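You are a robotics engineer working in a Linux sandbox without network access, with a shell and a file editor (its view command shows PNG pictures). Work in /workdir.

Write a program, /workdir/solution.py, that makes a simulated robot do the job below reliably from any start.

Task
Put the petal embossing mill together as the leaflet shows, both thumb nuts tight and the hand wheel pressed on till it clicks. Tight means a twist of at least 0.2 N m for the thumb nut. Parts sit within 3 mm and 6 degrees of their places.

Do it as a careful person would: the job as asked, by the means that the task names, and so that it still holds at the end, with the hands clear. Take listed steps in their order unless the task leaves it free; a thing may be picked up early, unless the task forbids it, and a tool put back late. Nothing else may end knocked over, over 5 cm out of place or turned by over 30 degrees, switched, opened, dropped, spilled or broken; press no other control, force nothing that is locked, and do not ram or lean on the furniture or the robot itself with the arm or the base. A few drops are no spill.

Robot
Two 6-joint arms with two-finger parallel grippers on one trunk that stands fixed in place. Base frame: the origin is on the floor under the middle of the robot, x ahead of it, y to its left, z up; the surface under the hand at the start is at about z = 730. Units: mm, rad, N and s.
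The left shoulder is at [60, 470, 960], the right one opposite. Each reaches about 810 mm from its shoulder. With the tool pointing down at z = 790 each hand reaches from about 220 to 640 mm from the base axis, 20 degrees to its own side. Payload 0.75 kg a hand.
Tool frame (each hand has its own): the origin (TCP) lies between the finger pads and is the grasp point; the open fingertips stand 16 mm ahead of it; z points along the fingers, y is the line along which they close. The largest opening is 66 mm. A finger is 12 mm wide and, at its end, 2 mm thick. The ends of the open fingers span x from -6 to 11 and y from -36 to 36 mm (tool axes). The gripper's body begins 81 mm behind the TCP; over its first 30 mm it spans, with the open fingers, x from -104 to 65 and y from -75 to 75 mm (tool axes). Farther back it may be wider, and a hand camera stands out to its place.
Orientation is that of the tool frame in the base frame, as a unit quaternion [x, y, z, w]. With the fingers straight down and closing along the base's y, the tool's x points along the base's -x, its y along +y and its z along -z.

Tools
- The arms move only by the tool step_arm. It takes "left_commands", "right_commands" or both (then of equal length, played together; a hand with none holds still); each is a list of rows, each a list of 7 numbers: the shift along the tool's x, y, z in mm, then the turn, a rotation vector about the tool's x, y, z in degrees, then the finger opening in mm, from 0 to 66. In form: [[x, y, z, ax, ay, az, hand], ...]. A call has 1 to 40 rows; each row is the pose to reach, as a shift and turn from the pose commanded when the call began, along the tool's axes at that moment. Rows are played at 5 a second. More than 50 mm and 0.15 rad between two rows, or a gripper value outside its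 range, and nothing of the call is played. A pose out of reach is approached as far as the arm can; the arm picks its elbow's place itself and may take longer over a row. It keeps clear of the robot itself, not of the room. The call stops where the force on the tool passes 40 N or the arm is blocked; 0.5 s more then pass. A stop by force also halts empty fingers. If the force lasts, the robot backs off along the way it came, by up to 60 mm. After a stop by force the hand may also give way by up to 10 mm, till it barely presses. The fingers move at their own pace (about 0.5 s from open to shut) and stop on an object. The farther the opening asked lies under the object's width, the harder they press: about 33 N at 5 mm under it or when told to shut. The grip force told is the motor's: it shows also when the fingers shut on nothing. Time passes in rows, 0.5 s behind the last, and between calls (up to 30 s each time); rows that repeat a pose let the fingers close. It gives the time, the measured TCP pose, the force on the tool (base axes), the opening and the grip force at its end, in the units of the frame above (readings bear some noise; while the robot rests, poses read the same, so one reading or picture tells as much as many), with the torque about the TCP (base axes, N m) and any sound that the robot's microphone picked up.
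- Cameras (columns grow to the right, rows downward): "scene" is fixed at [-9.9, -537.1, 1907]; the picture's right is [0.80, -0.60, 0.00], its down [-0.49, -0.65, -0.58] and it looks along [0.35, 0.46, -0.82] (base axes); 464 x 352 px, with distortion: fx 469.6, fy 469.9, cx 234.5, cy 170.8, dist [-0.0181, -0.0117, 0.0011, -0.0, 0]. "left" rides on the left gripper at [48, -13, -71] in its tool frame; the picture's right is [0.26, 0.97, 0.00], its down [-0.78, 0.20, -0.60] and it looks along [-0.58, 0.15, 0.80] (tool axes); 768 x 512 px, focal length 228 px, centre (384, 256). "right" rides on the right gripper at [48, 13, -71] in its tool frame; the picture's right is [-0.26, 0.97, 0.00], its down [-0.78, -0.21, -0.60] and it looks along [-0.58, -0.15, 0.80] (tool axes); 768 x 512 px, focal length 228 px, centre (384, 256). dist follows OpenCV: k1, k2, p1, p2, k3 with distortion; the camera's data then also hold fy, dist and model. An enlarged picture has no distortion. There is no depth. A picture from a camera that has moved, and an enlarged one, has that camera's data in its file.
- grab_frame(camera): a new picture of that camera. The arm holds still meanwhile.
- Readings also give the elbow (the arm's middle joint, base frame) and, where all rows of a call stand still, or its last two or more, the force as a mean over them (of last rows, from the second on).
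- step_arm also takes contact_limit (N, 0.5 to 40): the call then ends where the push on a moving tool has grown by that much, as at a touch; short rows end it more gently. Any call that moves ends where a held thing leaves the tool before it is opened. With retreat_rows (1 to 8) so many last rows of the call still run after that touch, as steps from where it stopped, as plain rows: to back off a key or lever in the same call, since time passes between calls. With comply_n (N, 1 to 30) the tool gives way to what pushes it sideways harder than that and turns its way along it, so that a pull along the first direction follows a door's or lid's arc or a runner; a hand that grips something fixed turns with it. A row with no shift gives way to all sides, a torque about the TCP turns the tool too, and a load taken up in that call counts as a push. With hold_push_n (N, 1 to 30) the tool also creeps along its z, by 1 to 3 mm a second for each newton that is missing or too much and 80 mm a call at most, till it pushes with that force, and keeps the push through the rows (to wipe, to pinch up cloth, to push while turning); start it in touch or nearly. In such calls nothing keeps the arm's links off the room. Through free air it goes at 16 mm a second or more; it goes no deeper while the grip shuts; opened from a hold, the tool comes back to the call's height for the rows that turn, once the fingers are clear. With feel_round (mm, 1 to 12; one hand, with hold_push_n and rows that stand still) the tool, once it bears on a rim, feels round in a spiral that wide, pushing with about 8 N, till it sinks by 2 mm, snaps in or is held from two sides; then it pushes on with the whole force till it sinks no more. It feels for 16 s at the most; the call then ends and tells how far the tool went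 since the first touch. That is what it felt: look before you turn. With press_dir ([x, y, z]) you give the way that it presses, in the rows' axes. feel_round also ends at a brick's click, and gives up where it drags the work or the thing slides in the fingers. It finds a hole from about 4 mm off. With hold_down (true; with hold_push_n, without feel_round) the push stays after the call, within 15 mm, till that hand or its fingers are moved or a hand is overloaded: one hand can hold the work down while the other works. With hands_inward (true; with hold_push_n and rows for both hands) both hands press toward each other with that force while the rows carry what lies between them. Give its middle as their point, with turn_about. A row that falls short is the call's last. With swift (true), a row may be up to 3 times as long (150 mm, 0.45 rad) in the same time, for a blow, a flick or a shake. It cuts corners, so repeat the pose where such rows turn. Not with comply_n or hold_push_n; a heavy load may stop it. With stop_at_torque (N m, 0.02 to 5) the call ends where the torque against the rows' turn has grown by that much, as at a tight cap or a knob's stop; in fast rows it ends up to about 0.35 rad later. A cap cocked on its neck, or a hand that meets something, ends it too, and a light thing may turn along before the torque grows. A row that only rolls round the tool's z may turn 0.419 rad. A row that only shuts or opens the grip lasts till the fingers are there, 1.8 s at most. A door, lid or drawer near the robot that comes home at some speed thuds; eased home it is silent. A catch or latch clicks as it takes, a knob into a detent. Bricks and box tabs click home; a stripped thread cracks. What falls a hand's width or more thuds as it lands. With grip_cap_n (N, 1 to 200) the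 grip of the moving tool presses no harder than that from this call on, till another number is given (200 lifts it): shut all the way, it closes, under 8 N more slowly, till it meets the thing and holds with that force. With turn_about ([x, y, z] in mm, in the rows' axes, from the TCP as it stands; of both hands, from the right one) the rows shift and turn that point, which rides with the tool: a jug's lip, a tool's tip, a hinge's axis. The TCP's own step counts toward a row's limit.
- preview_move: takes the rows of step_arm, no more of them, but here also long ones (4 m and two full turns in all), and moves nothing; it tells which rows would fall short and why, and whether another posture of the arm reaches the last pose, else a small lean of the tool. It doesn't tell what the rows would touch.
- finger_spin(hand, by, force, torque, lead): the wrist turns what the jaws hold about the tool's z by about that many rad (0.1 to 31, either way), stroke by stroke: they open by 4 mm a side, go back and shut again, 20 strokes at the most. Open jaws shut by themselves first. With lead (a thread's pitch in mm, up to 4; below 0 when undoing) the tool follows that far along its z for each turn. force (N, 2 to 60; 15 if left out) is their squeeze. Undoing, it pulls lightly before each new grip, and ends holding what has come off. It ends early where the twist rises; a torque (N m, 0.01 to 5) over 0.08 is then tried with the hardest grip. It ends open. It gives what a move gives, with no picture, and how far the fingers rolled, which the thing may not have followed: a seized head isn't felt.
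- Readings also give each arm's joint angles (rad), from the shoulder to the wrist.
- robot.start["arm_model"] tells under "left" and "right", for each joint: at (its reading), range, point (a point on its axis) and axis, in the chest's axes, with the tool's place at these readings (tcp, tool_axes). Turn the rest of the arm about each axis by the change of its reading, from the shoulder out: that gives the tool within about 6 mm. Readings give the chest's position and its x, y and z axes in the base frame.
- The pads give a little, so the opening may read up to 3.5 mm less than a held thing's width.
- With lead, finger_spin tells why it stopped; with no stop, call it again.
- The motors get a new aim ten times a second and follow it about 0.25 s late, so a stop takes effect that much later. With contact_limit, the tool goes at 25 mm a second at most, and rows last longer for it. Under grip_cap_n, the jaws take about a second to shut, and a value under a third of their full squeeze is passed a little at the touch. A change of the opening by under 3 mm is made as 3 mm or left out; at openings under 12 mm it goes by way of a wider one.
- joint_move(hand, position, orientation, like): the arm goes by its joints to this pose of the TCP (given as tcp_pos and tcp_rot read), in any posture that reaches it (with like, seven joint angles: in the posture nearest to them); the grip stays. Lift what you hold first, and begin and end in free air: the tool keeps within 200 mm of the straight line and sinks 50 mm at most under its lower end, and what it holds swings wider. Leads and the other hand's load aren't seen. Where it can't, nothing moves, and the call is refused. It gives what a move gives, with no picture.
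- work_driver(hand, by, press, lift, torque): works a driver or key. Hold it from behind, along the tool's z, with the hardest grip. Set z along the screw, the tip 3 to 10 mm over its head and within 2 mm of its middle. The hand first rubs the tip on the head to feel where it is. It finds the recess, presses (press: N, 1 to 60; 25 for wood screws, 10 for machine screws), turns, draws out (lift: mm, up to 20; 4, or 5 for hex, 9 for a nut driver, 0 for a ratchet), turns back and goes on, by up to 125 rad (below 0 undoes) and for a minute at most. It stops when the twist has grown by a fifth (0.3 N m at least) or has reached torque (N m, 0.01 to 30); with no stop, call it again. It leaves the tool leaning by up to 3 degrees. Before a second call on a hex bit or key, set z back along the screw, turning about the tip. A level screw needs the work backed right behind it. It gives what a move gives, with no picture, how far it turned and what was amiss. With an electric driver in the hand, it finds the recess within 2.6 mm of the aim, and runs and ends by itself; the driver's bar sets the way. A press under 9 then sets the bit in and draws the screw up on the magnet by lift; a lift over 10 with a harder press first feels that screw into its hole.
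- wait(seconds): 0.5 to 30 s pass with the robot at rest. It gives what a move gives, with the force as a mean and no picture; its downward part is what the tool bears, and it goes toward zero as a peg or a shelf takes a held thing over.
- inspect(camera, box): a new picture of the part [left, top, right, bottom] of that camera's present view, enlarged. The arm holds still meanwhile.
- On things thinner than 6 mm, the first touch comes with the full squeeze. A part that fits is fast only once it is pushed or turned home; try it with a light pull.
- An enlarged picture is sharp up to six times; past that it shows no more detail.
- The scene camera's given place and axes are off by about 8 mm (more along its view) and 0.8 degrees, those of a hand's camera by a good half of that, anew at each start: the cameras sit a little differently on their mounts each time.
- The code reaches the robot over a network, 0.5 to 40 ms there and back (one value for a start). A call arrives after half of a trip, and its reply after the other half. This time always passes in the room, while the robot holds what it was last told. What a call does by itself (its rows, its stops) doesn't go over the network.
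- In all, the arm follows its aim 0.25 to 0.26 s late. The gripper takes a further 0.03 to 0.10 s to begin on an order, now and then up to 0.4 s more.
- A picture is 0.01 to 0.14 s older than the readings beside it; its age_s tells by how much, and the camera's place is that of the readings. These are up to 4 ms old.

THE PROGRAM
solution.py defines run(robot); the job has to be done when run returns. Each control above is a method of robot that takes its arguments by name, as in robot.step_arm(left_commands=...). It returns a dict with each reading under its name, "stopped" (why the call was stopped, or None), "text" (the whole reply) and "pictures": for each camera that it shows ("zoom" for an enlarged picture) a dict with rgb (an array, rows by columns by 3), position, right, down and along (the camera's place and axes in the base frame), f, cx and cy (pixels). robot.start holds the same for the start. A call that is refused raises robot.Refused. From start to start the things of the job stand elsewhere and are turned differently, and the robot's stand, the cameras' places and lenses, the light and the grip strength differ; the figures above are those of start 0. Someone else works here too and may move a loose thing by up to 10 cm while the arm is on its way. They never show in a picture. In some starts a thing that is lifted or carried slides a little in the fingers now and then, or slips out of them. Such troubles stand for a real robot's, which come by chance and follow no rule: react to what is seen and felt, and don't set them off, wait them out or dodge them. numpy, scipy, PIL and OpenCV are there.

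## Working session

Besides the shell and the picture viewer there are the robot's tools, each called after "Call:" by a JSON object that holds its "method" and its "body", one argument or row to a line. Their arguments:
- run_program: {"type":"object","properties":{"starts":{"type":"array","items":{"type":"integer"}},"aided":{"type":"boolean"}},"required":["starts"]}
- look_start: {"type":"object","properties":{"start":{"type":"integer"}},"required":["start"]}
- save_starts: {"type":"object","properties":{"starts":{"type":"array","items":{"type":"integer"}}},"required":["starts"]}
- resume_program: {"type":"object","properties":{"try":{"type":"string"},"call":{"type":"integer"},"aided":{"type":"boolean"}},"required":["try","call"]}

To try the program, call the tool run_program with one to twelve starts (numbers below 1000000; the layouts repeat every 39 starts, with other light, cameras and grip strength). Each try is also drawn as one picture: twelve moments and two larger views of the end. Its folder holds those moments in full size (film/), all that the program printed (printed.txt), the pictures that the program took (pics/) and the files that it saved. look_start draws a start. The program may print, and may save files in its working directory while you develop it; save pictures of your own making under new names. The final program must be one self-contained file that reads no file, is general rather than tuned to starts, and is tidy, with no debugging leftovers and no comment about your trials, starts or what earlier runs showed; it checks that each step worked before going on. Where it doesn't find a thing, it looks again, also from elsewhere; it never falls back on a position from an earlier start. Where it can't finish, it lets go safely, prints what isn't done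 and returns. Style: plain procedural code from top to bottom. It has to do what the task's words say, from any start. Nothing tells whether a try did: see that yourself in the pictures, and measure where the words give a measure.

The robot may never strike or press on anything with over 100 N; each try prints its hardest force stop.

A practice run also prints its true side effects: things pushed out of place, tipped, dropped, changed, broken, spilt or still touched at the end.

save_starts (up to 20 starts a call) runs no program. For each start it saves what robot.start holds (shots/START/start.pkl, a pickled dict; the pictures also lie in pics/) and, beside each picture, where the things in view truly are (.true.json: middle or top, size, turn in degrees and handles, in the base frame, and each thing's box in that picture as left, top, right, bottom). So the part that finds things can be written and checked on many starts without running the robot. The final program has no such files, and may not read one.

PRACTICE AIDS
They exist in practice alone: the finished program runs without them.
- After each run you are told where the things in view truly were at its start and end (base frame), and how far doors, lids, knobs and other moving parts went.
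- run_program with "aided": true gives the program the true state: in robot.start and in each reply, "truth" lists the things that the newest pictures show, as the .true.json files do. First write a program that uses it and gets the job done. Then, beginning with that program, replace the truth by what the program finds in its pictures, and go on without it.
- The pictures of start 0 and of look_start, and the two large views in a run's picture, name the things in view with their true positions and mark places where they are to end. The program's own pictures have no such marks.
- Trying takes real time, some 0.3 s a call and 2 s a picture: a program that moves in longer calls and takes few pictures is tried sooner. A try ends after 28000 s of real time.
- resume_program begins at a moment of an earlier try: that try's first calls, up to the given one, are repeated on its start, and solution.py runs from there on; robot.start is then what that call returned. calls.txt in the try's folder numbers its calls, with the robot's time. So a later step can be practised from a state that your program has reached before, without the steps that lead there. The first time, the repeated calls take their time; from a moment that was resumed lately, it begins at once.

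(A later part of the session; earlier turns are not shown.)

```bash
cd /workdir && cat src/g_steps.py src/h_finish.py
```

```text
# ---------------------------------------------------------------- taking and laying down

ATTEMPTS, SHORT_STAGE, FIRMEST_PUSH = 4, 2.5, 32.0
SOFTNESS = np.array([0.38, 0, 0.02, 1.0, 0.57, 4.0]) * DEG


def holding():
    return next((h for h, arm in W.arms.items() if arm.held), None)


def forget(thing):
    W.things = [t for t in W.things if t is not thing]


def let_go(h, play):
    """Open the fingers by play and draw the hand back along them."""
    arm = W.arms[h]
    thing, arm.held = arm.held, None
    if thing:
        thing.T = tool_pose(h) @ arm.grip
    set_fingers(h, arm.width + play)
    glide(h, tool_pose(h) @ shift(-BACK_OFF * Z), 8)


def pick(thing, choice):
    """Take a loose part, looking at it twice on the way."""
    h, kind, arm = choice.h, thing.kind, W.arms[choice.h]
    hold, views = inv(thing.T) @ choice.T, []
    arm.fingers, arm.width = WIDE_OPEN, choice.width
    travel(h, joints_for(h, choice.T @ shift(-BACK_OFF * Z)))
    for back in (22, 12):
        before = thing.T @ shift(kind.model.centre)
        views.insert(0, look_at(h, thing))
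        if not find_again(thing, views):
            forget(thing)
            glide(h, tool_pose(h) @ shift(-(BACK_OFF - 22) * (back < 22) * Z - 5 * Z))
            scan(look(h))
            raise Trouble(f'the {kind.name} is not where it was')
        moved = gap(before, thing.T @ shift(kind.model.centre))
        log(' seen again', moved[:3], moved[3:] / DEG) #D
        if np.linalg.norm(moved[:3]) > 12 or np.linalg.norm(moved[3:]) > 12 * DEG:
            raise Trouble(f'the {kind.name} lies differently now')
        arm.fingers = min(WIDE_OPEN, choice.width + 13)
        T = thing.T @ hold
        if back == 22:
            glide(h, T @ shift(-back * Z))
    try:
        for attempt in range(3):
            arrive(h, T @ shift(-back * Z), T[:3, 2], 1.0)
            push(h, T[:3, 2], back)
            if np.linalg.norm(gap(tool_pose(h), T)[:3]) < 1.8 + attempt / 2:
                break
        set_fingers(h, 0)
        log(' gripped', arm.opening, 'of', choice.width, W.reply[h + '_finger_force']) #D
        if not -5 < arm.opening - choice.width < 2.5:
            raise Trouble(f'the fingers missed the {kind.name}')
    except Trouble:
        let_go(h, 13)
        raise
    arm.held, arm.grip = thing, inv(tool_pose(h)) @ thing.T
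    off_centre = (hold @ shift(PAD))[:3, 3]
    arm.grip = shift(-carry(arm.grip, [off_centre])[0, 1] * Y) @ arm.grip
    glide(h, shift(30 * Z) @ tool_pose(h), 7)
    measure_grip(h, [look_at(h, thing)])
    return h


def measure_grip(h, views):
    """See how the held part sits between the fingers."""
    arm, V = W.arms[h], views[0]
    kind, guess = arm.held.kind, V.tool @ arm.grip
    others, axes = covers(V, arm.held) + mill_shapes(), V.tool[:3, :3]
    fit = fit_part(views, kind, guess, belief(guess, [3, 0.8, 3], [2.5, 6, 2.5], axes), others)
    if fit.score < 0.6:
        pinch = carry(V.tool, [PAD])[0]
        turned = [nudge(guess, np.r_[0, 0, 0, a * DEG * axes[:, 1]], pinch) for a in range(-48, 49, 6)]
        fits = [fit_part(views, kind, T, belief(T, [5, 2, 5], [4, 8, 4], axes), others, (12, 8, 5, 3, 2, 1.2))
                for T in sweep(V, kind.model, turned, 14, others, 5)]
        fit = max(fits + [fit], key=lambda f: f.score)
    change = gap(arm.grip @ shift(kind.model.centre), inv(V.tool) @ fit.T @ shift(kind.model.centre))
    show(V, kind.model, fit.T, others, f'grip {fit.score:.2f}'); log(' grip', fit.score, change[:3], change[3:] / DEG, 'opening', arm.opening) #D
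    if fit.score > 0.35:
        arm.grip = inv(V.tool) @ fit.T


def put_down(h, seat=None):
    """Lay the held part on the board, ready for a better grasp."""
    arm = W.arms[h]
    for _ in range(3):
        choice = plan_relay(h, seat)
        site = choice.T @ arm.grip
        travel(h, joints_for(h, shift(60 * Z) @ choice.T) if in_reach(joints_for(h, shift(60 * Z) @ choice.T))
               else joints_for(h, shift(30 * Z) @ choice.T))
        scan(look(h))
        if clearance(carry(site[None], arm.held.kind.model.skin), 0, W.holders + mill_shapes() + loose_shapes())[0] > 10:
            break
    measure_grip(h, [look_at(h, arm.held)])
    arrive(h, shift(6 * Z) @ site @ inv(arm.grip), -Z, 2.5)
    push(h, -Z, 14, 2.0)
    let_go(h, 9)


def push(h, way, depth, lag=3.0, careful=0):
    """Go on along way in stages, until depth or until the tool is held up. So many stages at first are short ones."""
    rest = depth - SHORT_STAGE * careful
    count = int(rest / 6.1) + 1
    for stage in [SHORT_STAGE] * careful + [rest / count] * count:
        if advance(h, stage * way) > lag:
            break


# ---------------------------------------------------------------- fitting parts in

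def see_mill(h, seat, size):
    """Look at a seat, close up and whole. Gives the views and the frame's pose in them."""
    views = [look(h, seat, size), look(h)]
    F = sight_frame(views[::-1])
    if F is None and find_frame(views[1]):
        F = sight_frame([place_view(V) for V in views[::-1]])
    log(' frame seen', F is not None) #D
    return views, F


def share_in_view(h, q):
    """How much of the frame the held part would leave in view in a posture."""
    arm = W.arms[h]
    V = place_view(Record(hand=h, q=q, f=arm.focal, c=np.array([384, 256]), size=np.array([768, 512]), gripper=gripper(arm.opening, 1)))
    return len(visible(V, W.frame, frame_pose(), covers(V) + seated_shapes(), 9999)) / len(W.frame.at)


def peek(h):
    """Step aside to see the frame past the held part, and come back."""
    arm, here = W.arms[h], tool_pose(h)
    shifts = np.vstack([ring(r, z, 8) for r, z in ((50, 10), (90, 25))])
    turns = np.vstack([ring(0.3, z, 4) for z in (-0.5, 0, 0.5)])
    q = joints_for(h, pose(turn(turns) @ here[:3, :3], here[:3, 3] + shifts[:, None]).reshape(-1, 4, 4))
    q = q[(strain(q) < 2) & (np.abs(q - arm.q).max(1) < 1.2)]
    q = q[free_room(h, q, arm.opening, obstacles() + W.leaflet) > 12]
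    worth = np.array([share_in_view(h, p) for p in q]) - 0.02 * strain(q) - 0.02 * np.abs(q - arm.q).sum(1)
    for i in np.argsort(-worth)[:12:4]:
        travel(h, q[i])
        log(' peek', worth[i], share_in_view(h, q[i]), gap(here, tool_pose(h))) #D
        if see_mill(h, frame_pose()[:3, 3] + 80 * Z, 100)[1] is not None:
            return travel(h, joints_for(h, here))
    raise Trouble('the frame is not to be seen')


def aim(h, seat, blind):
    """The tool pose that has the held part in its seat, by new pictures. If blind, the part hides most of the frame."""
    arm = W.arms[h]
    model = arm.held.kind.model
    here, there = middle_of(model, tool_pose(h) @ arm.grip), middle_of(model, frame_pose() @ seat)
    place, size = 0.7 * here + 0.3 * there, 1.3 * model.radius + 0.4 * np.linalg.norm(here - there) + 8
    if blind:
        views, F = [look(h, place, size)], frame_pose()
        F = refine(views, W.frame, F, belief(F, 0.4, 0.15), covers(views[0]) + seated_shapes(), (3, 2, 1.2)).T
        log(' sliver', gap(frame_pose(), F)[:3], gap(frame_pose(), F)[3:] / DEG) #D
    else:
        views, F = see_mill(h, place, size)
    measure_grip(h, views)
    if F is None:
        raise Trouble('the frame is not to be seen')
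    show(views[0], [(model, views[0].tool @ arm.grip), (W.frame, F)], None, covers(views[0]) + mill_shapes(), 'aim') #D
    return F @ seat @ inv(arm.grip)


def bring(h, seat):
    """Carry the held part before its seat, and gives the seat as this grasp meets it. None if the grasp does not suit."""
    kind = W.arms[h].held.kind
    found = seat_options(kind, seat, present_grasp(h), [h])
    if not len(found.cost):
        return None
    choice = subset(found, np.argmin(found.cost))
    log('bring', choice.cost, 'tool z', choice.T[:3, 2], 'x', choice.T[:3, 0], 'q', joints_for(h, choice.T)) #D
    travel(h, joints_for(h, shift(-(kind.entry + 20) * frame_pose()[:3, :3] @ kind.way) @ choice.T))
    return seat @ kind.same[choice.same]


def press_home(h, way):
    """Push the held part along way, harder and harder, until it clicks. Gives whether it did.

    Shoulder and elbow are left to their friction, which bears the push and would else swamp the force reading.
    """
    arm = W.arms[h]
    light, levers = arm.q + lead(h, arm.q, 0.7 * arm.way), lever_arms(h, arm.q)
    round_waist = unit(levers[:, 0])
    for force in range(4, 46, 3):
        if clicked():
            break
        check_stop(h, command(h, light + SOFTNESS * (levers.T @ way) * force / 1000))
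        log('   press', force, arm.force, 'real', -arm.force @ round_waist / (way @ round_waist), gap(tool_pose(h, arm.goal), tool_pose(h))[:3]) #D
        if -arm.force @ round_waist / (way @ round_waist) > FIRMEST_PUSH:
            break
    anchor(h)
    doubt_frame()
    return clicked()


def clicked():
    return 'snap' in W.heard or 'click' in W.heard


def insert(h, seat):
    """Guide the held part into its seat."""
    kind, W.heard = W.arms[h].held.kind, ''
    blind = share_in_view(h, W.arms[h].q) < 0.04
    if blind:
        peek(h)
    T = aim(h, seat, blind)
    way = frame_pose()[:3, :3] @ kind.way
    outside = shift(-(kind.entry + 15) * way) @ T
    try:
        arrive(h, shift(-(kind.entry + 6) * way) @ T, way, 1.2)
        if kind.entry > kind.gate + 5:
            glide(h, shift(-(kind.gate + 4) * way) @ T, 7)
        for attempt in range(3):
            arrive(h, shift(-kind.gate * way) @ aim(h, seat, blind), way, 0.55)
            push(h, way, kind.gate + 3, careful=2)
            miss = gap(tool_pose(h), aim(h, seat, blind))
            log(' pushed', kind.name, 'of', kind.gate, 'left', miss[:3], miss[3:] / DEG) #D
            if miss[:3] @ way < 1.5 + kind.snap and (not kind.snap or press_home(h, way)):
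                return
            glide(h, shift(-(kind.gate + 2 - miss[:3] @ way) * way) @ tool_pose(h), 5)
        raise Trouble(f'the {kind.name} does not go in')
    except Trouble:
        glide(h, shift((outside - tool_pose(h))[:3, 3] @ way * way) @ tool_pose(h), 6)
        raise


def check_seat(h, thing, seat):
    """See whether a part just let go lies in its seat."""
    kind = thing.kind
    views, F = see_mill(h, middle_of(kind.model, thing.T), 1.3 * kind.model.radius + 15)
    T = (frame_pose() if F is None else F) @ seat
    others = covers(views[0], thing) + mill_shapes()
    fit = fit_part(views, kind, T, belief(T, 2.5, 3), others)
    miss = gap(T @ shift(kind.model.centre), fit.T @ shift(kind.model.centre))
    miss[3:] -= T[:3, :3] @ kind.axis * (miss[3:] @ T[:3, :3] @ kind.axis)
    show(views[0], kind.model, fit.T, others, f'seat {fit.score:.2f}'); log(' seat', kind.name, fit.score, miss[:3], miss[3:] / DEG) #D
    thing.T = fit.T
    return fit.score > 0.4 and np.linalg.norm(miss[:3]) < 2.5 and np.linalg.norm(miss[3:]) < 5 * DEG


def recover():
    """After a trouble: a hand that has lost its part opens, and the part is to be looked for."""
    doubt_frame()
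    for h, arm in W.arms.items():
        if arm.held and take_in(W.robot.wait(seconds=0.5)) and arm.opening < arm.width - 6:
            W.lost_at = middle_of(arm.held.kind.model, tool_pose(h) @ arm.grip) * [1, 1, 0] + W.board[2, 3] * Z
            forget(arm.held)
            arm.held, arm.fingers = None, WIDE_OPEN


def choose(name, seat):
    """The loose part of this kind that lies most to the seat's side."""
    if missing(name) > 0:
        search([name], [] if W.lost_at is None else [W.lost_at])
    loose = [t for t in W.things if t.kind.name == name and t.seat is None]
    if not loose:
        raise Trouble(f'no {name} is to be found')
    return max(loose, key=lambda t: t.T[1, 3] * seat[1, 3])


def put_in(name, seat):
    """One go at bringing a part to its seat. Gives the part, or None if it was only laid down for a better grasp."""
    h = holding()
    if h is None:
        thing = choose(name, seat)
        h = pick(thing, plan_pick(thing, seat))
    thing, as_held = W.arms[h].held, bring(h, seat)
    if as_held is None:
        return put_down(h, seat)
    insert(h, as_held)
    let_go(h, 7)
    if not check_seat(h, thing, as_held):
        raise Trouble(f'the {name} does not sit right')
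    return thing


# ---------------------------------------------------------------- screwing a nut down

TWIST, SLIP_TWIST, MOST_TURNS = 0.33, 0.28, 9.5


def see_nut(h, thing):
    """Where the nut sits on its stud, as this hand's camera sees it."""
    V = look_at(h, thing)
    others, upright = covers(V, thing) + mill_shapes(), shift(thing.T[:3, 3])
    fit = fit_part([V], thing.kind, upright, belief(upright, 3, 0.5), others, (14, 9, 6, 4, 2.5, 1.5, 1.2))
    if fit.score < 0.5:
        fit = best_match(V, thing.kind, [upright], 12, others)
    show(V, thing.kind.model, fit.T, others, f'nut {fit.score:.2f}') #D
    if fit.score < 0.45:
        raise Trouble('the thumb nut is not to be seen on its stud')
    thing.T = fit.T
    return fit.T[:3, 3]


def stroke(h, centre, angle):
    """Grip the nut and turn it, bearing down a little. Gives how far it went and whether it resisted."""
    arm = W.arms[h]
    set_fingers(h, 0)
    log('  closed', arm.opening, arm.force, arm.torque) #D
    if abs(arm.opening - arm.width + 1.5) > 3:
        raise Trouble('the fingers missed the thumb nut')
    start = tool_pose(h)
    poses = arc(start, centre, angle)
    poses[:, 2, 3] -= np.minimum(0.5 * np.arange(len(poses)), 1.5)
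    reply = drive(h, joints_for(h, poses[1:]), stop_at_torque=TWIST)
    done = rotvec(inv(poses[len(poses) // 2]) @ tool_pose(h)) @ start[2, :3] + angle * (len(poses) // 2) / (len(poses) - 1)
    twist = np.dot(reply[h + '_wrist_torque'], tool_pose(h)[:3, 2]) / tool_pose(h)[2, 2]
    log('  stroke', done / DEG, 'miss', gap(tool_pose(h), poses[-1])[:3], gap(tool_pose(h), poses[-1])[3:] / DEG, 'F', reply[h + '_ft_force'], 'M', reply[h + '_wrist_torque'], 'twist', twist, arm.opening, reply['stopped']) #D
    return done, twist > SLIP_TWIST or bool(reply['stopped'])


def tighten(thing, seat):
    """Screw a nut down stroke by stroke, until it sits on the bridge and resists twice running."""
    h, hold, angle = plan_strokes(thing.kind, seat)
    arm, turned, resisted = W.arms[h], 0.0, 0
    arm.width, arm.fingers = thing.kind.widths[0], thing.kind.widths[0] + 13
    travel(h, joints_for(h, shift(thing.T[:3, 3]) @ hold @ shift(-BACK_OFF * Z)))
    glide(h, shift(see_nut(h, thing)) @ hold @ shift(-12 * Z), 8)
    try:
        while resisted < 2 and -turned < 2 * np.pi * MOST_TURNS:
            centre = see_nut(h, thing)
            miss = gap(tool_pose(h), shift(centre) @ hold)
            log(' nut at', carry(inv(frame_pose()), [centre])[0], 'turned', turned / DEG, 'miss', miss[:3], miss[3:] / DEG); truth_log(h) #D
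            if np.linalg.norm(miss[:3]) > 2:
                arrive(h, shift(centre) @ hold, hold[:3, 2], 1.2)
            done, hard = stroke(h, centre, angle)
            turned, resisted = turned + done, (resisted + 1) * hard
            set_fingers(h, arm.width + 13)
            if resisted < 2:
                drive(h, joints_for(h, arc(shift(centre) @ hold, centre, done)[::-1]))
    finally:
        doubt_frame()
        let_go(h, 13)
    lowered = shift((BRIDGE_TOP - THREAD_TOP) * Z) @ seat
    if resisted < 2 or not check_seat(h, thing, lowered):
        raise Trouble('the thumb nut does not come tight')
    return lowered


# ---------------------------------------------------------------- the job

def mount(name, seat):
    """Put one part in its seat, trying again after a trouble."""
    thing, troubles = None, 0
    for _ in range(3 * ATTEMPTS):
        try:
            thing = thing or put_in(name, seat)
            if thing:
                thing.seat = tighten(thing, seat) if name == 'thumb nut' else seat
                return
        except Trouble as trouble:
            log('TROUBLE', trouble) #D
            troubles += 1
            if troubles == ATTEMPTS:
                raise
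            recover()
    raise Trouble(f'no grasp brings the {name} to its place')


def clear_hands():
    """Lay down what is still held and take both hands away from the work."""
    for h in sorted(SIDE, key=lambda h: W.arms[h].held is None):
        for _ in range(3):
            try:
                if W.arms[h].held:
                    put_down(h)
                travel(h, home(h), alone=False)
                break
            except Trouble:
                recover()
```

```bash
cd /workdir && cat src/e_world.py
```

```text
# ---------------------------------------------------------------- looking

BLOB_AREAS = {'rubber roller': (600, 3300), 'hand wheel': (700, 3300), 'brass roller': (700, 3300), 'bridge plate': (2500, 11000),
              'feed table': (700, 5000), 'thumb nut': (90, 800), 'pressure block': (100, 1200), 'bearing block': (170, 1800)}


def place_view(V):
    V.camera = camera_pose(V.hand, V.q, offsets_of(V.hand))
    V.eye, V.tool = V.camera[:3, 3], tool_pose(V.hand, V.q)
    V.own = [(V.gripper, V.tool), (STAND, np.eye(4))]
    return V


def hand_view(h, picture):
    arm = W.arms[h]
    V = view(picture, np.eye(4))
    as_read = pose(np.array([picture[k] for k in ('right', 'down', 'along')]).T, picture['position'])
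    V.hand, V.tint, V.gripper = h, arm.tint, gripper(arm.opening, 1)
    V.q = backward(h, as_read @ inv(CAMERA_MOUNT[h]))
    keep(V) #D
    return place_view(V)


def look(h, centre=None, radius=0.0):
    """A picture by the hand's camera: the whole of it, or enlarged round a place."""
    arm = W.arms[h]
    if centre is not None:
        x = carry(inv(camera_pose(h, arm.q, offsets_of(h))), [centre])[0]
        depth = max(x[2], 20)
        half = np.array([1.5, 1]) * np.clip(arm.focal * radius * np.linalg.norm(x) / depth ** 2, 43, 256)
        middle = np.clip(arm.focal * x[:2] / depth + [384, 256], half, [768, 512] - half)
        if half[1] < 220:
            corners = np.r_[middle - half, middle + half].round().astype(int).tolist()
            return hand_view(h, W.robot.inspect(camera=h, box=corners)['pictures']['zoom'])
    picture = W.robot.grab_frame(camera=h)['pictures'][h]
    arm.tint = board_tint(picture['rgb'], arm.tint)
    return hand_view(h, picture)


def middle_of(model, T):
    return carry(T, [model.centre])[0]


def look_at(h, thing):
    T = tool_pose(h) @ W.arms[h].grip if thing is W.arms[h].held else thing.T
    return look(h, middle_of(thing.kind.model, T), 1.3 * thing.kind.model.radius + 10)


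def find_mount(h, picture):
    """Where the camera truly sits on the hand, from the edges of the fingers in its picture."""
    V, fingers = view(picture, CAMERA_MOUNT[h]), finger_shape(W.arms[h].opening)
    fingers.length = fingers.length * np.where(fingers.at[:, 2] > -36, 1, 1e-4)
    poses = [shift((CAMERA_MOUNT[h][:3, 3] - [4, 0, 0]) * s) for s in (-0.12, -0.06, 0, 0.06, 0.12)]
    fits = [refine([V], fingers, T, belief(np.eye(4), 5, 0.2), []) for T in sweep(V, fingers, poses, 12, [], 5)]
    best = max(fits, key=lambda f: f.score)
    log('mount', h, best.score, gap(np.eye(4), inv(best.T))[:3]) #D
    return inv(best.T) @ CAMERA_MOUNT[h] if best.score > 0.5 else None


def calibrate(V, fit):
    """Kalman update of the arm's offsets and the frame's place from a sighting of the frame."""
    centre = shift(W.frame.centre)
    sighted = inv(V.camera) @ fit.T @ centre
    noise = 4 * np.linalg.inv(fit.weight) + np.diag(np.repeat([0.5, 0.15 * DEG], 3) ** 2)
    steps = np.tile(np.repeat([1e-4, 1e-4, 0.02, 1e-4], 3), 2).tolist() + [0.02, 0.02, 0.02, 1e-4]

    def miss(state):
        return gap(frame_pose(state) @ centre, camera_pose(V.hand, V.q, offsets_of(V.hand, state)) @ sighted)

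    for drift in (0.15, 3, 60):
        spread, state = W.spread + np.diag(np.r_[np.zeros(24), drift, drift, 0, drift / 150] ** 2), W.state
        for _ in range(3):
            now = miss(state)
            J = np.array([(miss(state + d) - now) / d.sum() for d in np.diag(steps)]).T
            surprise, S = now + J @ (W.state - state), J @ spread @ J.T + noise
            gain = spread @ J.T @ np.linalg.inv(S)
            state = W.state - gain @ surprise
        oddness = surprise @ np.linalg.solve(S, surprise)
        log('  frame', V.hand, fit.score, surprise[:3], surprise[3:] / DEG, oddness, level=1) #D
        if oddness < 30:
            W.state, W.spread = state, spread - gain @ J @ spread
            return True
    return False


def doubt_frame():
    """Allow for the frame having slid a little under a push."""
    W.spread = W.spread + np.diag(np.r_[np.zeros(24), 2, 2, 0, DEG] ** 2)


def covers(V, skip=None):
    """Everything that may hide something from a view."""
    arm = W.arms[V.hand]
    held = [(arm.held.kind.model, V.tool @ arm.grip)] if arm.held and arm.held is not skip else []
    return V.own + held + loose_shapes(skip)


def sight_frame(views, guesses=(), reach=25):
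    """Find the frame in views from one posture and learn from it. Gives its pose as these views show it."""
    V, F = views[0], frame_pose()
    others = covers(V) + seated_shapes()
    fits = [] if len(guesses) else [refine(views, W.frame, F, belief(F, 5, 1.5), others)]
    if not fits or fits[0].score < 0.5:
        guesses = guesses if len(guesses) else F @ spin(np.outer([-8, -4, 0, 4, 8], DEG * Z))
        fits += [refine(views, W.frame, T, belief(T, 20, 5), others, (12, 8, 5, 3, 2, 1.2)) for T in sweep(V, W.frame, guesses, reach, others, 5)]
    fit = max(fits, key=lambda f: f.score, default=None)
    if fit: show(V, W.frame, fit.T, others, f'frame {fit.score:.2f}') #D
    if fit is None or fit.score < 0.42:
        return None
    teal, _, in_view = coverage(V, W.frame, fit.T, ['teal'], others)
    sighted = inv(V.camera) @ fit.T
    if teal < 0.55 or in_view < 0.1 or not calibrate(V, fit):
        return None
    for U in views:
        place_view(U)
    return refine(views, W.frame, V.camera @ sighted, belief(frame_pose(), 0.35, 0.1), covers(V) + seated_shapes(), (2, 1.2)).T


def blobs(V, mask, z, areas):
    """Middles and outlines of the patches of a mask whose size, were they at height z, is within areas."""
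    mask = cv2.morphologyEx(mask.astype(np.uint8), cv2.MORPH_OPEN, np.ones((3, 3)))
    n, labels, stats, centres = cv2.connectedComponentsWithStats(cv2.morphologyEx(mask, cv2.MORPH_CLOSE, np.ones((3, 3))))
    found = []
    for i in range(1, n):
        place = on_plane(V, centres[i], z)[0]
        x = project(V, place[None])[1][0]
        area = stats[i, 4] * x[2] ** 3 / V.f ** 2 / np.linalg.norm(x)
        if areas[0] < area < areas[1] and np.linalg.norm(x) < 650 and place[0] > 140:
            found.append((area, place, np.argwhere(labels == i)[:, ::-1]))
    return [f[1:] for f in sorted(found, key=lambda f: -f[0])]


def find_frame(V):
    """Search a whole picture for the frame."""
    others = covers(V) + seated_shapes()
    for place, _ in blobs(V, colours(V)['teal'], TABLE_Z + 45, (4000, 45000))[:2]:
        guesses = shift(np.r_[place[:2], W.state[26]]) @ turns_about(Z, 60) @ shift([10, 0, 0])
        fits = [refine([V], W.frame, T, belief(T, 20, 5), others, (12, 8, 5, 3, 2, 1.2)) for T in sweep(V, W.frame, guesses, 45, others, 6)]
        fit = max(fits, key=lambda f: f.score, default=None)
        if fit and fit.score > 0.58 and coverage(V, W.frame, fit.T, ['teal'], others)[2] > 0.55:
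            W.state[[24, 25, 27]] = fit.T[0, 3], fit.T[1, 3], np.arctan2(fit.T[1, 0], fit.T[0, 0])
            W.spread[[24, 25, 27], [24, 25, 27]] += [100 ** 2, 100 ** 2, 1]
            if calibrate(V, fit):
                W.frame_known = True
                place_view(V)
                return True
    return False


def strain(q):
    """How awkward postures are."""
    limits = np.maximum(np.maximum(JOINT_LOW + 0.22 - q, q - JOINT_HIGH + 0.22), 0) / 0.22
    stretch = np.maximum(1.1 - q[..., 2], 0) / 0.38
    return np.where(in_reach(q), 0.5 * (limits ** 2).sum(-1) + stretch ** 2 + 0.1 * np.abs(q[..., 3]) + 0.05 * np.abs(q[..., 5]), np.inf)


def viewpoint(h, target, away, tried=()):
    """A posture that shows a place from above and clear of the fingers, unlike the postures tried."""
    arm = W.arms[h]
    grid = np.meshgrid(np.arange(12) * 30 * DEG, np.array([8, 22, 36, 50]) * DEG, np.arange(12) * 30 * DEG, [1, 1.3])
    yaw, tilt, roll, far = [g.ravel() for g in grid]
    R = pointing(yaw, tilt, roll)
    eyes = target - away * far[:, None] * R[..., 2]
    q = joints_for(h, pose(R @ align(unit([0, -0.4, 1]), Z), eyes) @ inv(arm.mount))
    cost = strain(q) + 1.2 * tilt + 2 * (far - 1) + 0.15 * np.abs(q - arm.q).sum(1)
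    for other_hand, other in tried:
        eye = camera_pose(other_hand, other, offsets_of(other_hand))[:3, 3]
        cost += 1.5 * np.exp(-((unit(eyes - target) - unit(eye - target)) ** 2).sum(1) / 0.2)
        cost += (other_hand == h) * 0.8 * np.exp(-(q - other)[:, 5] ** 2)
    screens = [(STAND, np.eye(4))] + [s for s in mill_shapes()[:1] if np.linalg.norm(middle_of(*s) - target) > 60]
    shapes = obstacles() + W.leaflet + W.unseen
    for i in np.argsort(cost)[:min(150, np.isfinite(cost).sum())]:
        if not any(hidden(m, T, eyes[i], target[None], 8)[0] for m, T in screens) and free_room(h, q[i:i + 1], WIDE_OPEN, shapes)[0] > 24:
            return q[i]
    return None


def go_and_see(target, away, tried, hands=None):
    """Bring a camera over a place, by the nearer arm if it can. Gives the hand."""
    for h in hands or sorted(SIDE, key=lambda h: np.linalg.norm(shoulder(h) - target)):
        q = viewpoint(h, target, away, tried)
        if q is not None:
            W.arms[h].fingers = W.arms[h].fingers if W.arms[h].held else WIDE_OPEN
            travel(h, q)
            tried.append((h, q))
            return h
    raise Trouble('a place is out of sight')


def floor_under(place):
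    x = carry(inv(W.board), [place])[0]
    return W.board[2, 3] - BOARD_THICKNESS * (abs(x[0]) > BOARD.high[0] or abs(x[1]) > BOARD.high[1])


def likely_rest(kind, T):
    """What is to be believed of a part that seems to lie at T: if it is nearly level, it lies level."""
    ups = (kind.rests[:, None] @ kind.same)[..., 2, :3].reshape(-1, 3) @ T[:3, :3].T
    up, centre = ups[np.argmax(ups[:, 2])], middle_of(kind.model, T)
    if up[2] < np.cos(8.5 * DEG):
        return belief(T, 5, 5)
    tilt, axis = rotvec(align(up, Z)), T[:3, :3] @ kind.axis
    level = nudge(T, np.r_[0, 0, 0, tilt - axis * (tilt @ axis)], centre)
    height = carry(level, kind.model.corners)[:, 2].min() - floor_under(centre)
    if abs(height) > 3.5:
        return belief(level, [10, 10, 4], [2, 2, 20])
    return belief(shift(-height * Z) @ level, [10, 10, 1.5], [1, 1, 20])


def fit_part(views, kind, T, prior, others, widths=(9, 6, 4, 2.5, 1.5, 1.2)):
    """Refine a part's pose. A round part is kept from turning about its own axis."""
    axis = np.r_[0, 0, 0, T[:3, :3] @ kind.axis]
    fit = refine(views, kind.model, T, Record(T=prior.T, weight=prior.weight + 1e7 * np.outer(axis, axis)), others, widths)
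    fit.score /= kind.crisp
    return fit


def best_match(V, kind, poses, reach, others, sd=(6, 8), keep=4):
    """The best fit of a part that starts from any of the poses, judged by its edges and its colour."""
    best = Record(quality=0.0, score=0.0, in_view=0.0, T=poses[0])
    for T in sweep(V, kind.model, poses, reach, others, keep):
        fit = fit_part([V], kind, T, belief(T, *sd), others, (9, 6, 4, 2.5, 1.5))
        inside, rim, in_view = coverage(V, kind.model, fit.T, kind.colours, others)
        fit.quality = fit.score * min(1, inside / 0.7) * (1 - max(0, rim - 0.25)) * min(1, in_view / 0.45)
        fit.in_view = in_view
        best = max(best, fit, key=lambda f: f.quality)
    return best


def settle(views, kind, T, others):
    """The exact pose of a loose part that lies at about T, or end over end from that."""
    fits = [fit_part(views, kind, U, likely_rest(kind, U), others, (4, 2.5, 1.5, 1.2)) for U in [T] + [T @ twin for twin in kind.twins]]
    log('   settle', [round(f.evidence) for f in fits], [round(f.score, 2) for f in fits]) #D
    return max(fits, key=lambda f: f.evidence + 12 * (f is fits[0])).T


def identify(V, kind, place, lenient):
    """The pose of a part of this kind near a place, however it lies, or None."""
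    model, others = kind.model, covers(V) + mill_shapes()
    lying = shift(np.r_[place[:2], floor_under(place) + kind.lifted / 2]) @ turns_about(Z, int(16 + 0.55 * model.radius))[:, None] @ kind.rests
    lying = lying.reshape(-1, 4, 4)
    best = best_match(V, kind, lying, 7 + 0.2 * model.radius, others, keep=6)
    if best.quality < 0.68 and model.radius < 50:
        leaning = [nudge(T, np.r_[0, 0, 3, 23 * DEG * a], middle_of(model, T)) for T in lying for a in (X, Y, -X, -Y)]
        best = max(best, best_match(V, kind, leaning, 9, others, keep=6), key=lambda f: f.quality)
    show(V, model, best.T, others, f'{kind.name[:7]} {best.score:.2f} {best.quality:.2f}') #D
    if best.quality < (0.45 if lenient else 0.58) or best.in_view < (0.5 if lenient else 0.9):
        return None
    return settle([V], kind, best.T, others)


def find_again(thing, views):
    """Find a part near where it is thought to lie, in views of which the first is the newest."""
    kind, V = thing.kind, views[0]
    others, centre = covers(V, thing) + mill_shapes(), middle_of(kind.model, thing.T)
    poses = [nudge(thing.T, np.r_[0, 0, 0, a * DEG * Z], centre) for a in (0, -5, 5)]
    best = best_match(V, kind, poses, 12, others, keep=3)
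    show(V, kind.model, best.T, others, f'again {best.score:.2f} {best.quality:.2f}') #D
    still = np.linalg.norm(middle_of(kind.model, best.T) - centre) < 4
    if best.quality < 0.45 and not (still and best.score > 0.65):
        return False
    thing.T = settle(views if still else views[:1], kind, best.T, others)
    return True


def note_holder(kind, T):
    """A part that lies above the board has its holder under it."""
    low, centre = carry(T, kind.model.corners)[:, 2].min(), middle_of(kind.model, T)
    if kind.lifted and low > W.board[2, 3] + 3 and not any(np.linalg.norm(U[:2, 3] - centre[:2]) < 30 for _, U in W.holders):
        top = centre[2] - 3 * (kind.name == 'bridge plate') - W.board[2, 3]
        half = [13, 0.62 * (kind.model.high - kind.model.centre)[1] + 5]
        yaw = np.arctan2(-T[0, 1], T[1, 1])
        W.holders.append((solid([box(-half[0], half[0], -half[1], half[1], 0, top)]), pose(turn(yaw * Z), np.r_[centre[:2], W.board[2, 3]])))


def note_wood(V, unexplained):
    """Take wooden things on the board for obstacles."""
    top = W.board[2, 3]
    on_board = silhouette(V, [(solid([box(-155, 155, -395, 395, -1, 0)]), W.board)])
    for place, pixels in blobs(V, colours(V)['wood'] & unexplained & on_board, top + 12, (200, 2500)):
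        steep = unit(V.eye - place)[2] > 0.75
        if steep and not any(np.linalg.norm(U[:2, 3] - place[:2]) < 60 for _, U in W.holders):
            low, high = [cv2.convexHull((on_plane(V, pixels, z) - place)[:, :2].astype(np.float32)) for z in (top, top + 20)]
            area, outline = cv2.intersectConvexConvex(low, high)
            if area > 60:
                W.holders.append((solid([prism(outline[:, 0], 2, 0, 24)]), shift(np.r_[place[:2], top])))
                log('holder at', place, area) #D


def missing(name):
    return sum(n == name for n, _ in SEATS) - sum(t.kind.name == name for t in W.things)


def scan(V, lenient=False):
    """Bring the list of loose parts up to date with a whole picture just taken. Only if lenient do half hidden ones count."""
    for thing in [t for t in W.things if t.seat is None and not any(t is a.held for a in W.arms.values())]:
        pixel, x = project(V, middle_of(thing.kind.model, thing.T)[None])
        if 30 < x[0, 2] < 450 and (pixel > 25).all() and (pixel < V.size - 25).all():
            inside, _, in_view = coverage(V, thing.kind.model, thing.T, thing.kind.colours, covers(V, thing) + mill_shapes())
            if in_view > 0.7 and inside < 0.2 and not find_again(thing, [look_at(V.hand, thing)]):
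                log('gone', thing.kind.name, inside) #D
                W.things = [t for t in W.things if t is not thing]
    close_ups, by_hand = [], silhouette(V, V.own[:1], 5)
    for name, areas in BLOB_AREAS.items():
        kind = W.kinds[name]
        unexplained = ~silhouette(V, covers(V) + mill_shapes(), 2)
        for place, pixels in blobs(V, colours(V)[kind.colours[0]] & unexplained, W.board[2, 3] + 15, areas):
            x = carry(inv(W.board), [place])[0]
            whole = (pixels > 1).all() and (pixels < V.size - 2).all() and not by_hand[pixels[:, 1], pixels[:, 0]].any()
            if missing(name) <= 0 or not whole or not -215 < x[0] < 215 + 60 * lenient or abs(x[1]) > 560 or np.linalg.norm(place - V.eye) > 480:
                continue
            size = 1.35 * kind.model.radius + 10
            near = [U for U, p, r in close_ups if np.linalg.norm(p - place) < 10 and size <= r < 1.7 * size]
            U = near[0] if near else look(V.hand, place, size)
            close_ups.append((U, place, size))
            T = identify(U, kind, place, lenient)
            if T is not None and all(np.linalg.norm(middle_of(*s) - middle_of(kind.model, T)) > 14 for s in loose_shapes()):
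                W.things.append(Record(kind=kind, T=T, seat=None))
                note_holder(kind, T)
                log('found', name, middle_of(kind.model, T), 'up', T[2, :3], 'yaw', np.arctan2(T[1, 0], T[0, 0]) / DEG) #D
    note_wood(V, ~silhouette(V, covers(V) + mill_shapes(), 3))


BOARD = shape([box(-170, 170, -410, 410, -BOARD_THICKNESS, 0)], step=6)
WALL = solid([box(-600, 900, 560, 900, -90, 900)])


def find_board(views):
    """Fit the board to the purple in the views; behind it the leaflet stands."""
    points = []
    for V in map(place_view, views):
        for _, pixels in blobs(V, colours(V)['board'], W.state[26], (15000, np.inf)):
            points.append(on_plane(V, pixels[::5], W.state[26])[:, :2])
    if not points:
        raise Trouble('the board is not to be seen')
    centre, size, angle = cv2.minAreaRect(np.vstack(points).astype(np.float32))
    yaw = ((angle + 90 * (size[0] > size[1]) + 90) % 180 - 90) * DEG
    T = pose(turn(yaw * Z), np.r_[centre, W.state[26]])
    W.board = refine(views, BOARD, T, belief(T, [30, 30, 0.1], [0.01, 0.01, 3]), [], (16, 10, 6, 3, 2)).T
    W.fixed = [(STAND, np.eye(4)), (BOARD, W.board), (solid([box(-600, 900, -1200, 1200, -90, -BOARD_THICKNESS)]), W.board),
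               (WALL, W.board)]
    W.leaflet = [(solid([prism([[205, -9], [400, 270], [500, 270], [500, -9]], 1, -330, 330)]), W.board)]
    W.unseen = [(solid([box(-220, 260, -520, 520, 0, 40)]), W.board)]
    log('board', W.board[:3, 3], rotvec(W.board) / DEG, size) #D


def search(names, places=None):
    """Look over the board, from ever new sides, until no part of these kinds is missing."""
    tried = []
    grid = [(0, 270), (0, -270), (110, 0), (-130, 0), (130, 330), (130, -330), (-140, 330), (-140, -330), (130, 150), (130, -150)]
    targets = list(places or []) + list(carry(W.board, np.c_[grid, np.zeros(len(grid))]))
    for k, target in enumerate(targets + targets):
        if all(missing(n) <= 0 for n in names):
            return True
        try:
            scan(look(go_and_see(target, 290, tried)), k >= len(targets))
        except Trouble as trouble:
            log('search:', trouble) #D
            continue
    return all(missing(n) <= 0 for n in names)


def survey():
    """Find the frame, calibrate both arms on it, then find the board and the parts."""
    tried, wide = [], []
    found = any(find_frame(hand_view(h, W.robot.start['pictures'][h])) for h in SIDE)
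    for x, y in [(460, 110), (460, -110), (460, 330), (460, -330), (380, 0), (560, 0)]:
        found = found or find_frame(look(go_and_see(np.array([x, y, TABLE_Z]), 380, tried)))
    if not found:
        raise Trouble('the frame is not to be seen')
    for h in ('right', 'left'):
        tried, sightings = [], 0
        while sightings < 3:
            if len(tried) > 7:
                raise Trouble(f'the {h} arm cannot be calibrated on the frame')
            centre = middle_of(W.frame, frame_pose())
            wide.append(look(go_and_see(centre, 270, tried, [h])))
            sightings += sight_frame([look(h, centre, 130), wide[-1]], reach=40) is not None or find_frame(place_view(wide[-1]))
    find_board(wide)
    scan(wide[-1])
    search(W.kinds)


def begin(robot):
    W.robot, W.frame, W.kinds, W.frame_known = robot, frame_shape(), part_kinds(), False
    W.things, W.holders, W.leaflet, W.unseen, W.lost_at, W.heard = [], [], [], [], None, ''
    W.fixed = [(STAND, np.eye(4)), (solid([box(100, 1300, -1200, 1200, 600, TABLE_Z + 150)]), np.eye(4)),
               (WALL, shift([400, 30, TABLE_Z]))]
    W.state = np.r_[np.zeros(24), 0, 0, TABLE_Z + BOARD_THICKNESS, 0]
    W.spread = np.diag(np.r_[np.tile(np.repeat([2.5 * DEG, 2.5 * DEG, 1.5, 0.4 * DEG], 3), 2), 1, 1, 1.5, 0.01] ** 2)
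    W.arms = {h: Record(other=other, held=None, grip=None, width=0.0, fingers=WIDE_OPEN, way=np.zeros(6), trim=np.zeros((2, 6)))
              for h, other in (('left', 'right'), ('right', 'left'))}
    take_in(robot.start)
    for h, arm in W.arms.items():
        picture = robot.start['pictures'][h]
        arm.focal, arm.tint = picture['f'], board_tint(picture['rgb'], np.array([0.12, 0.22, 4.8]))
        mount = find_mount(h, picture)
        arm.mount = CAMERA_MOUNT[h] if mount is None else mount
    for h in SIDE:
        anchor(h)
```

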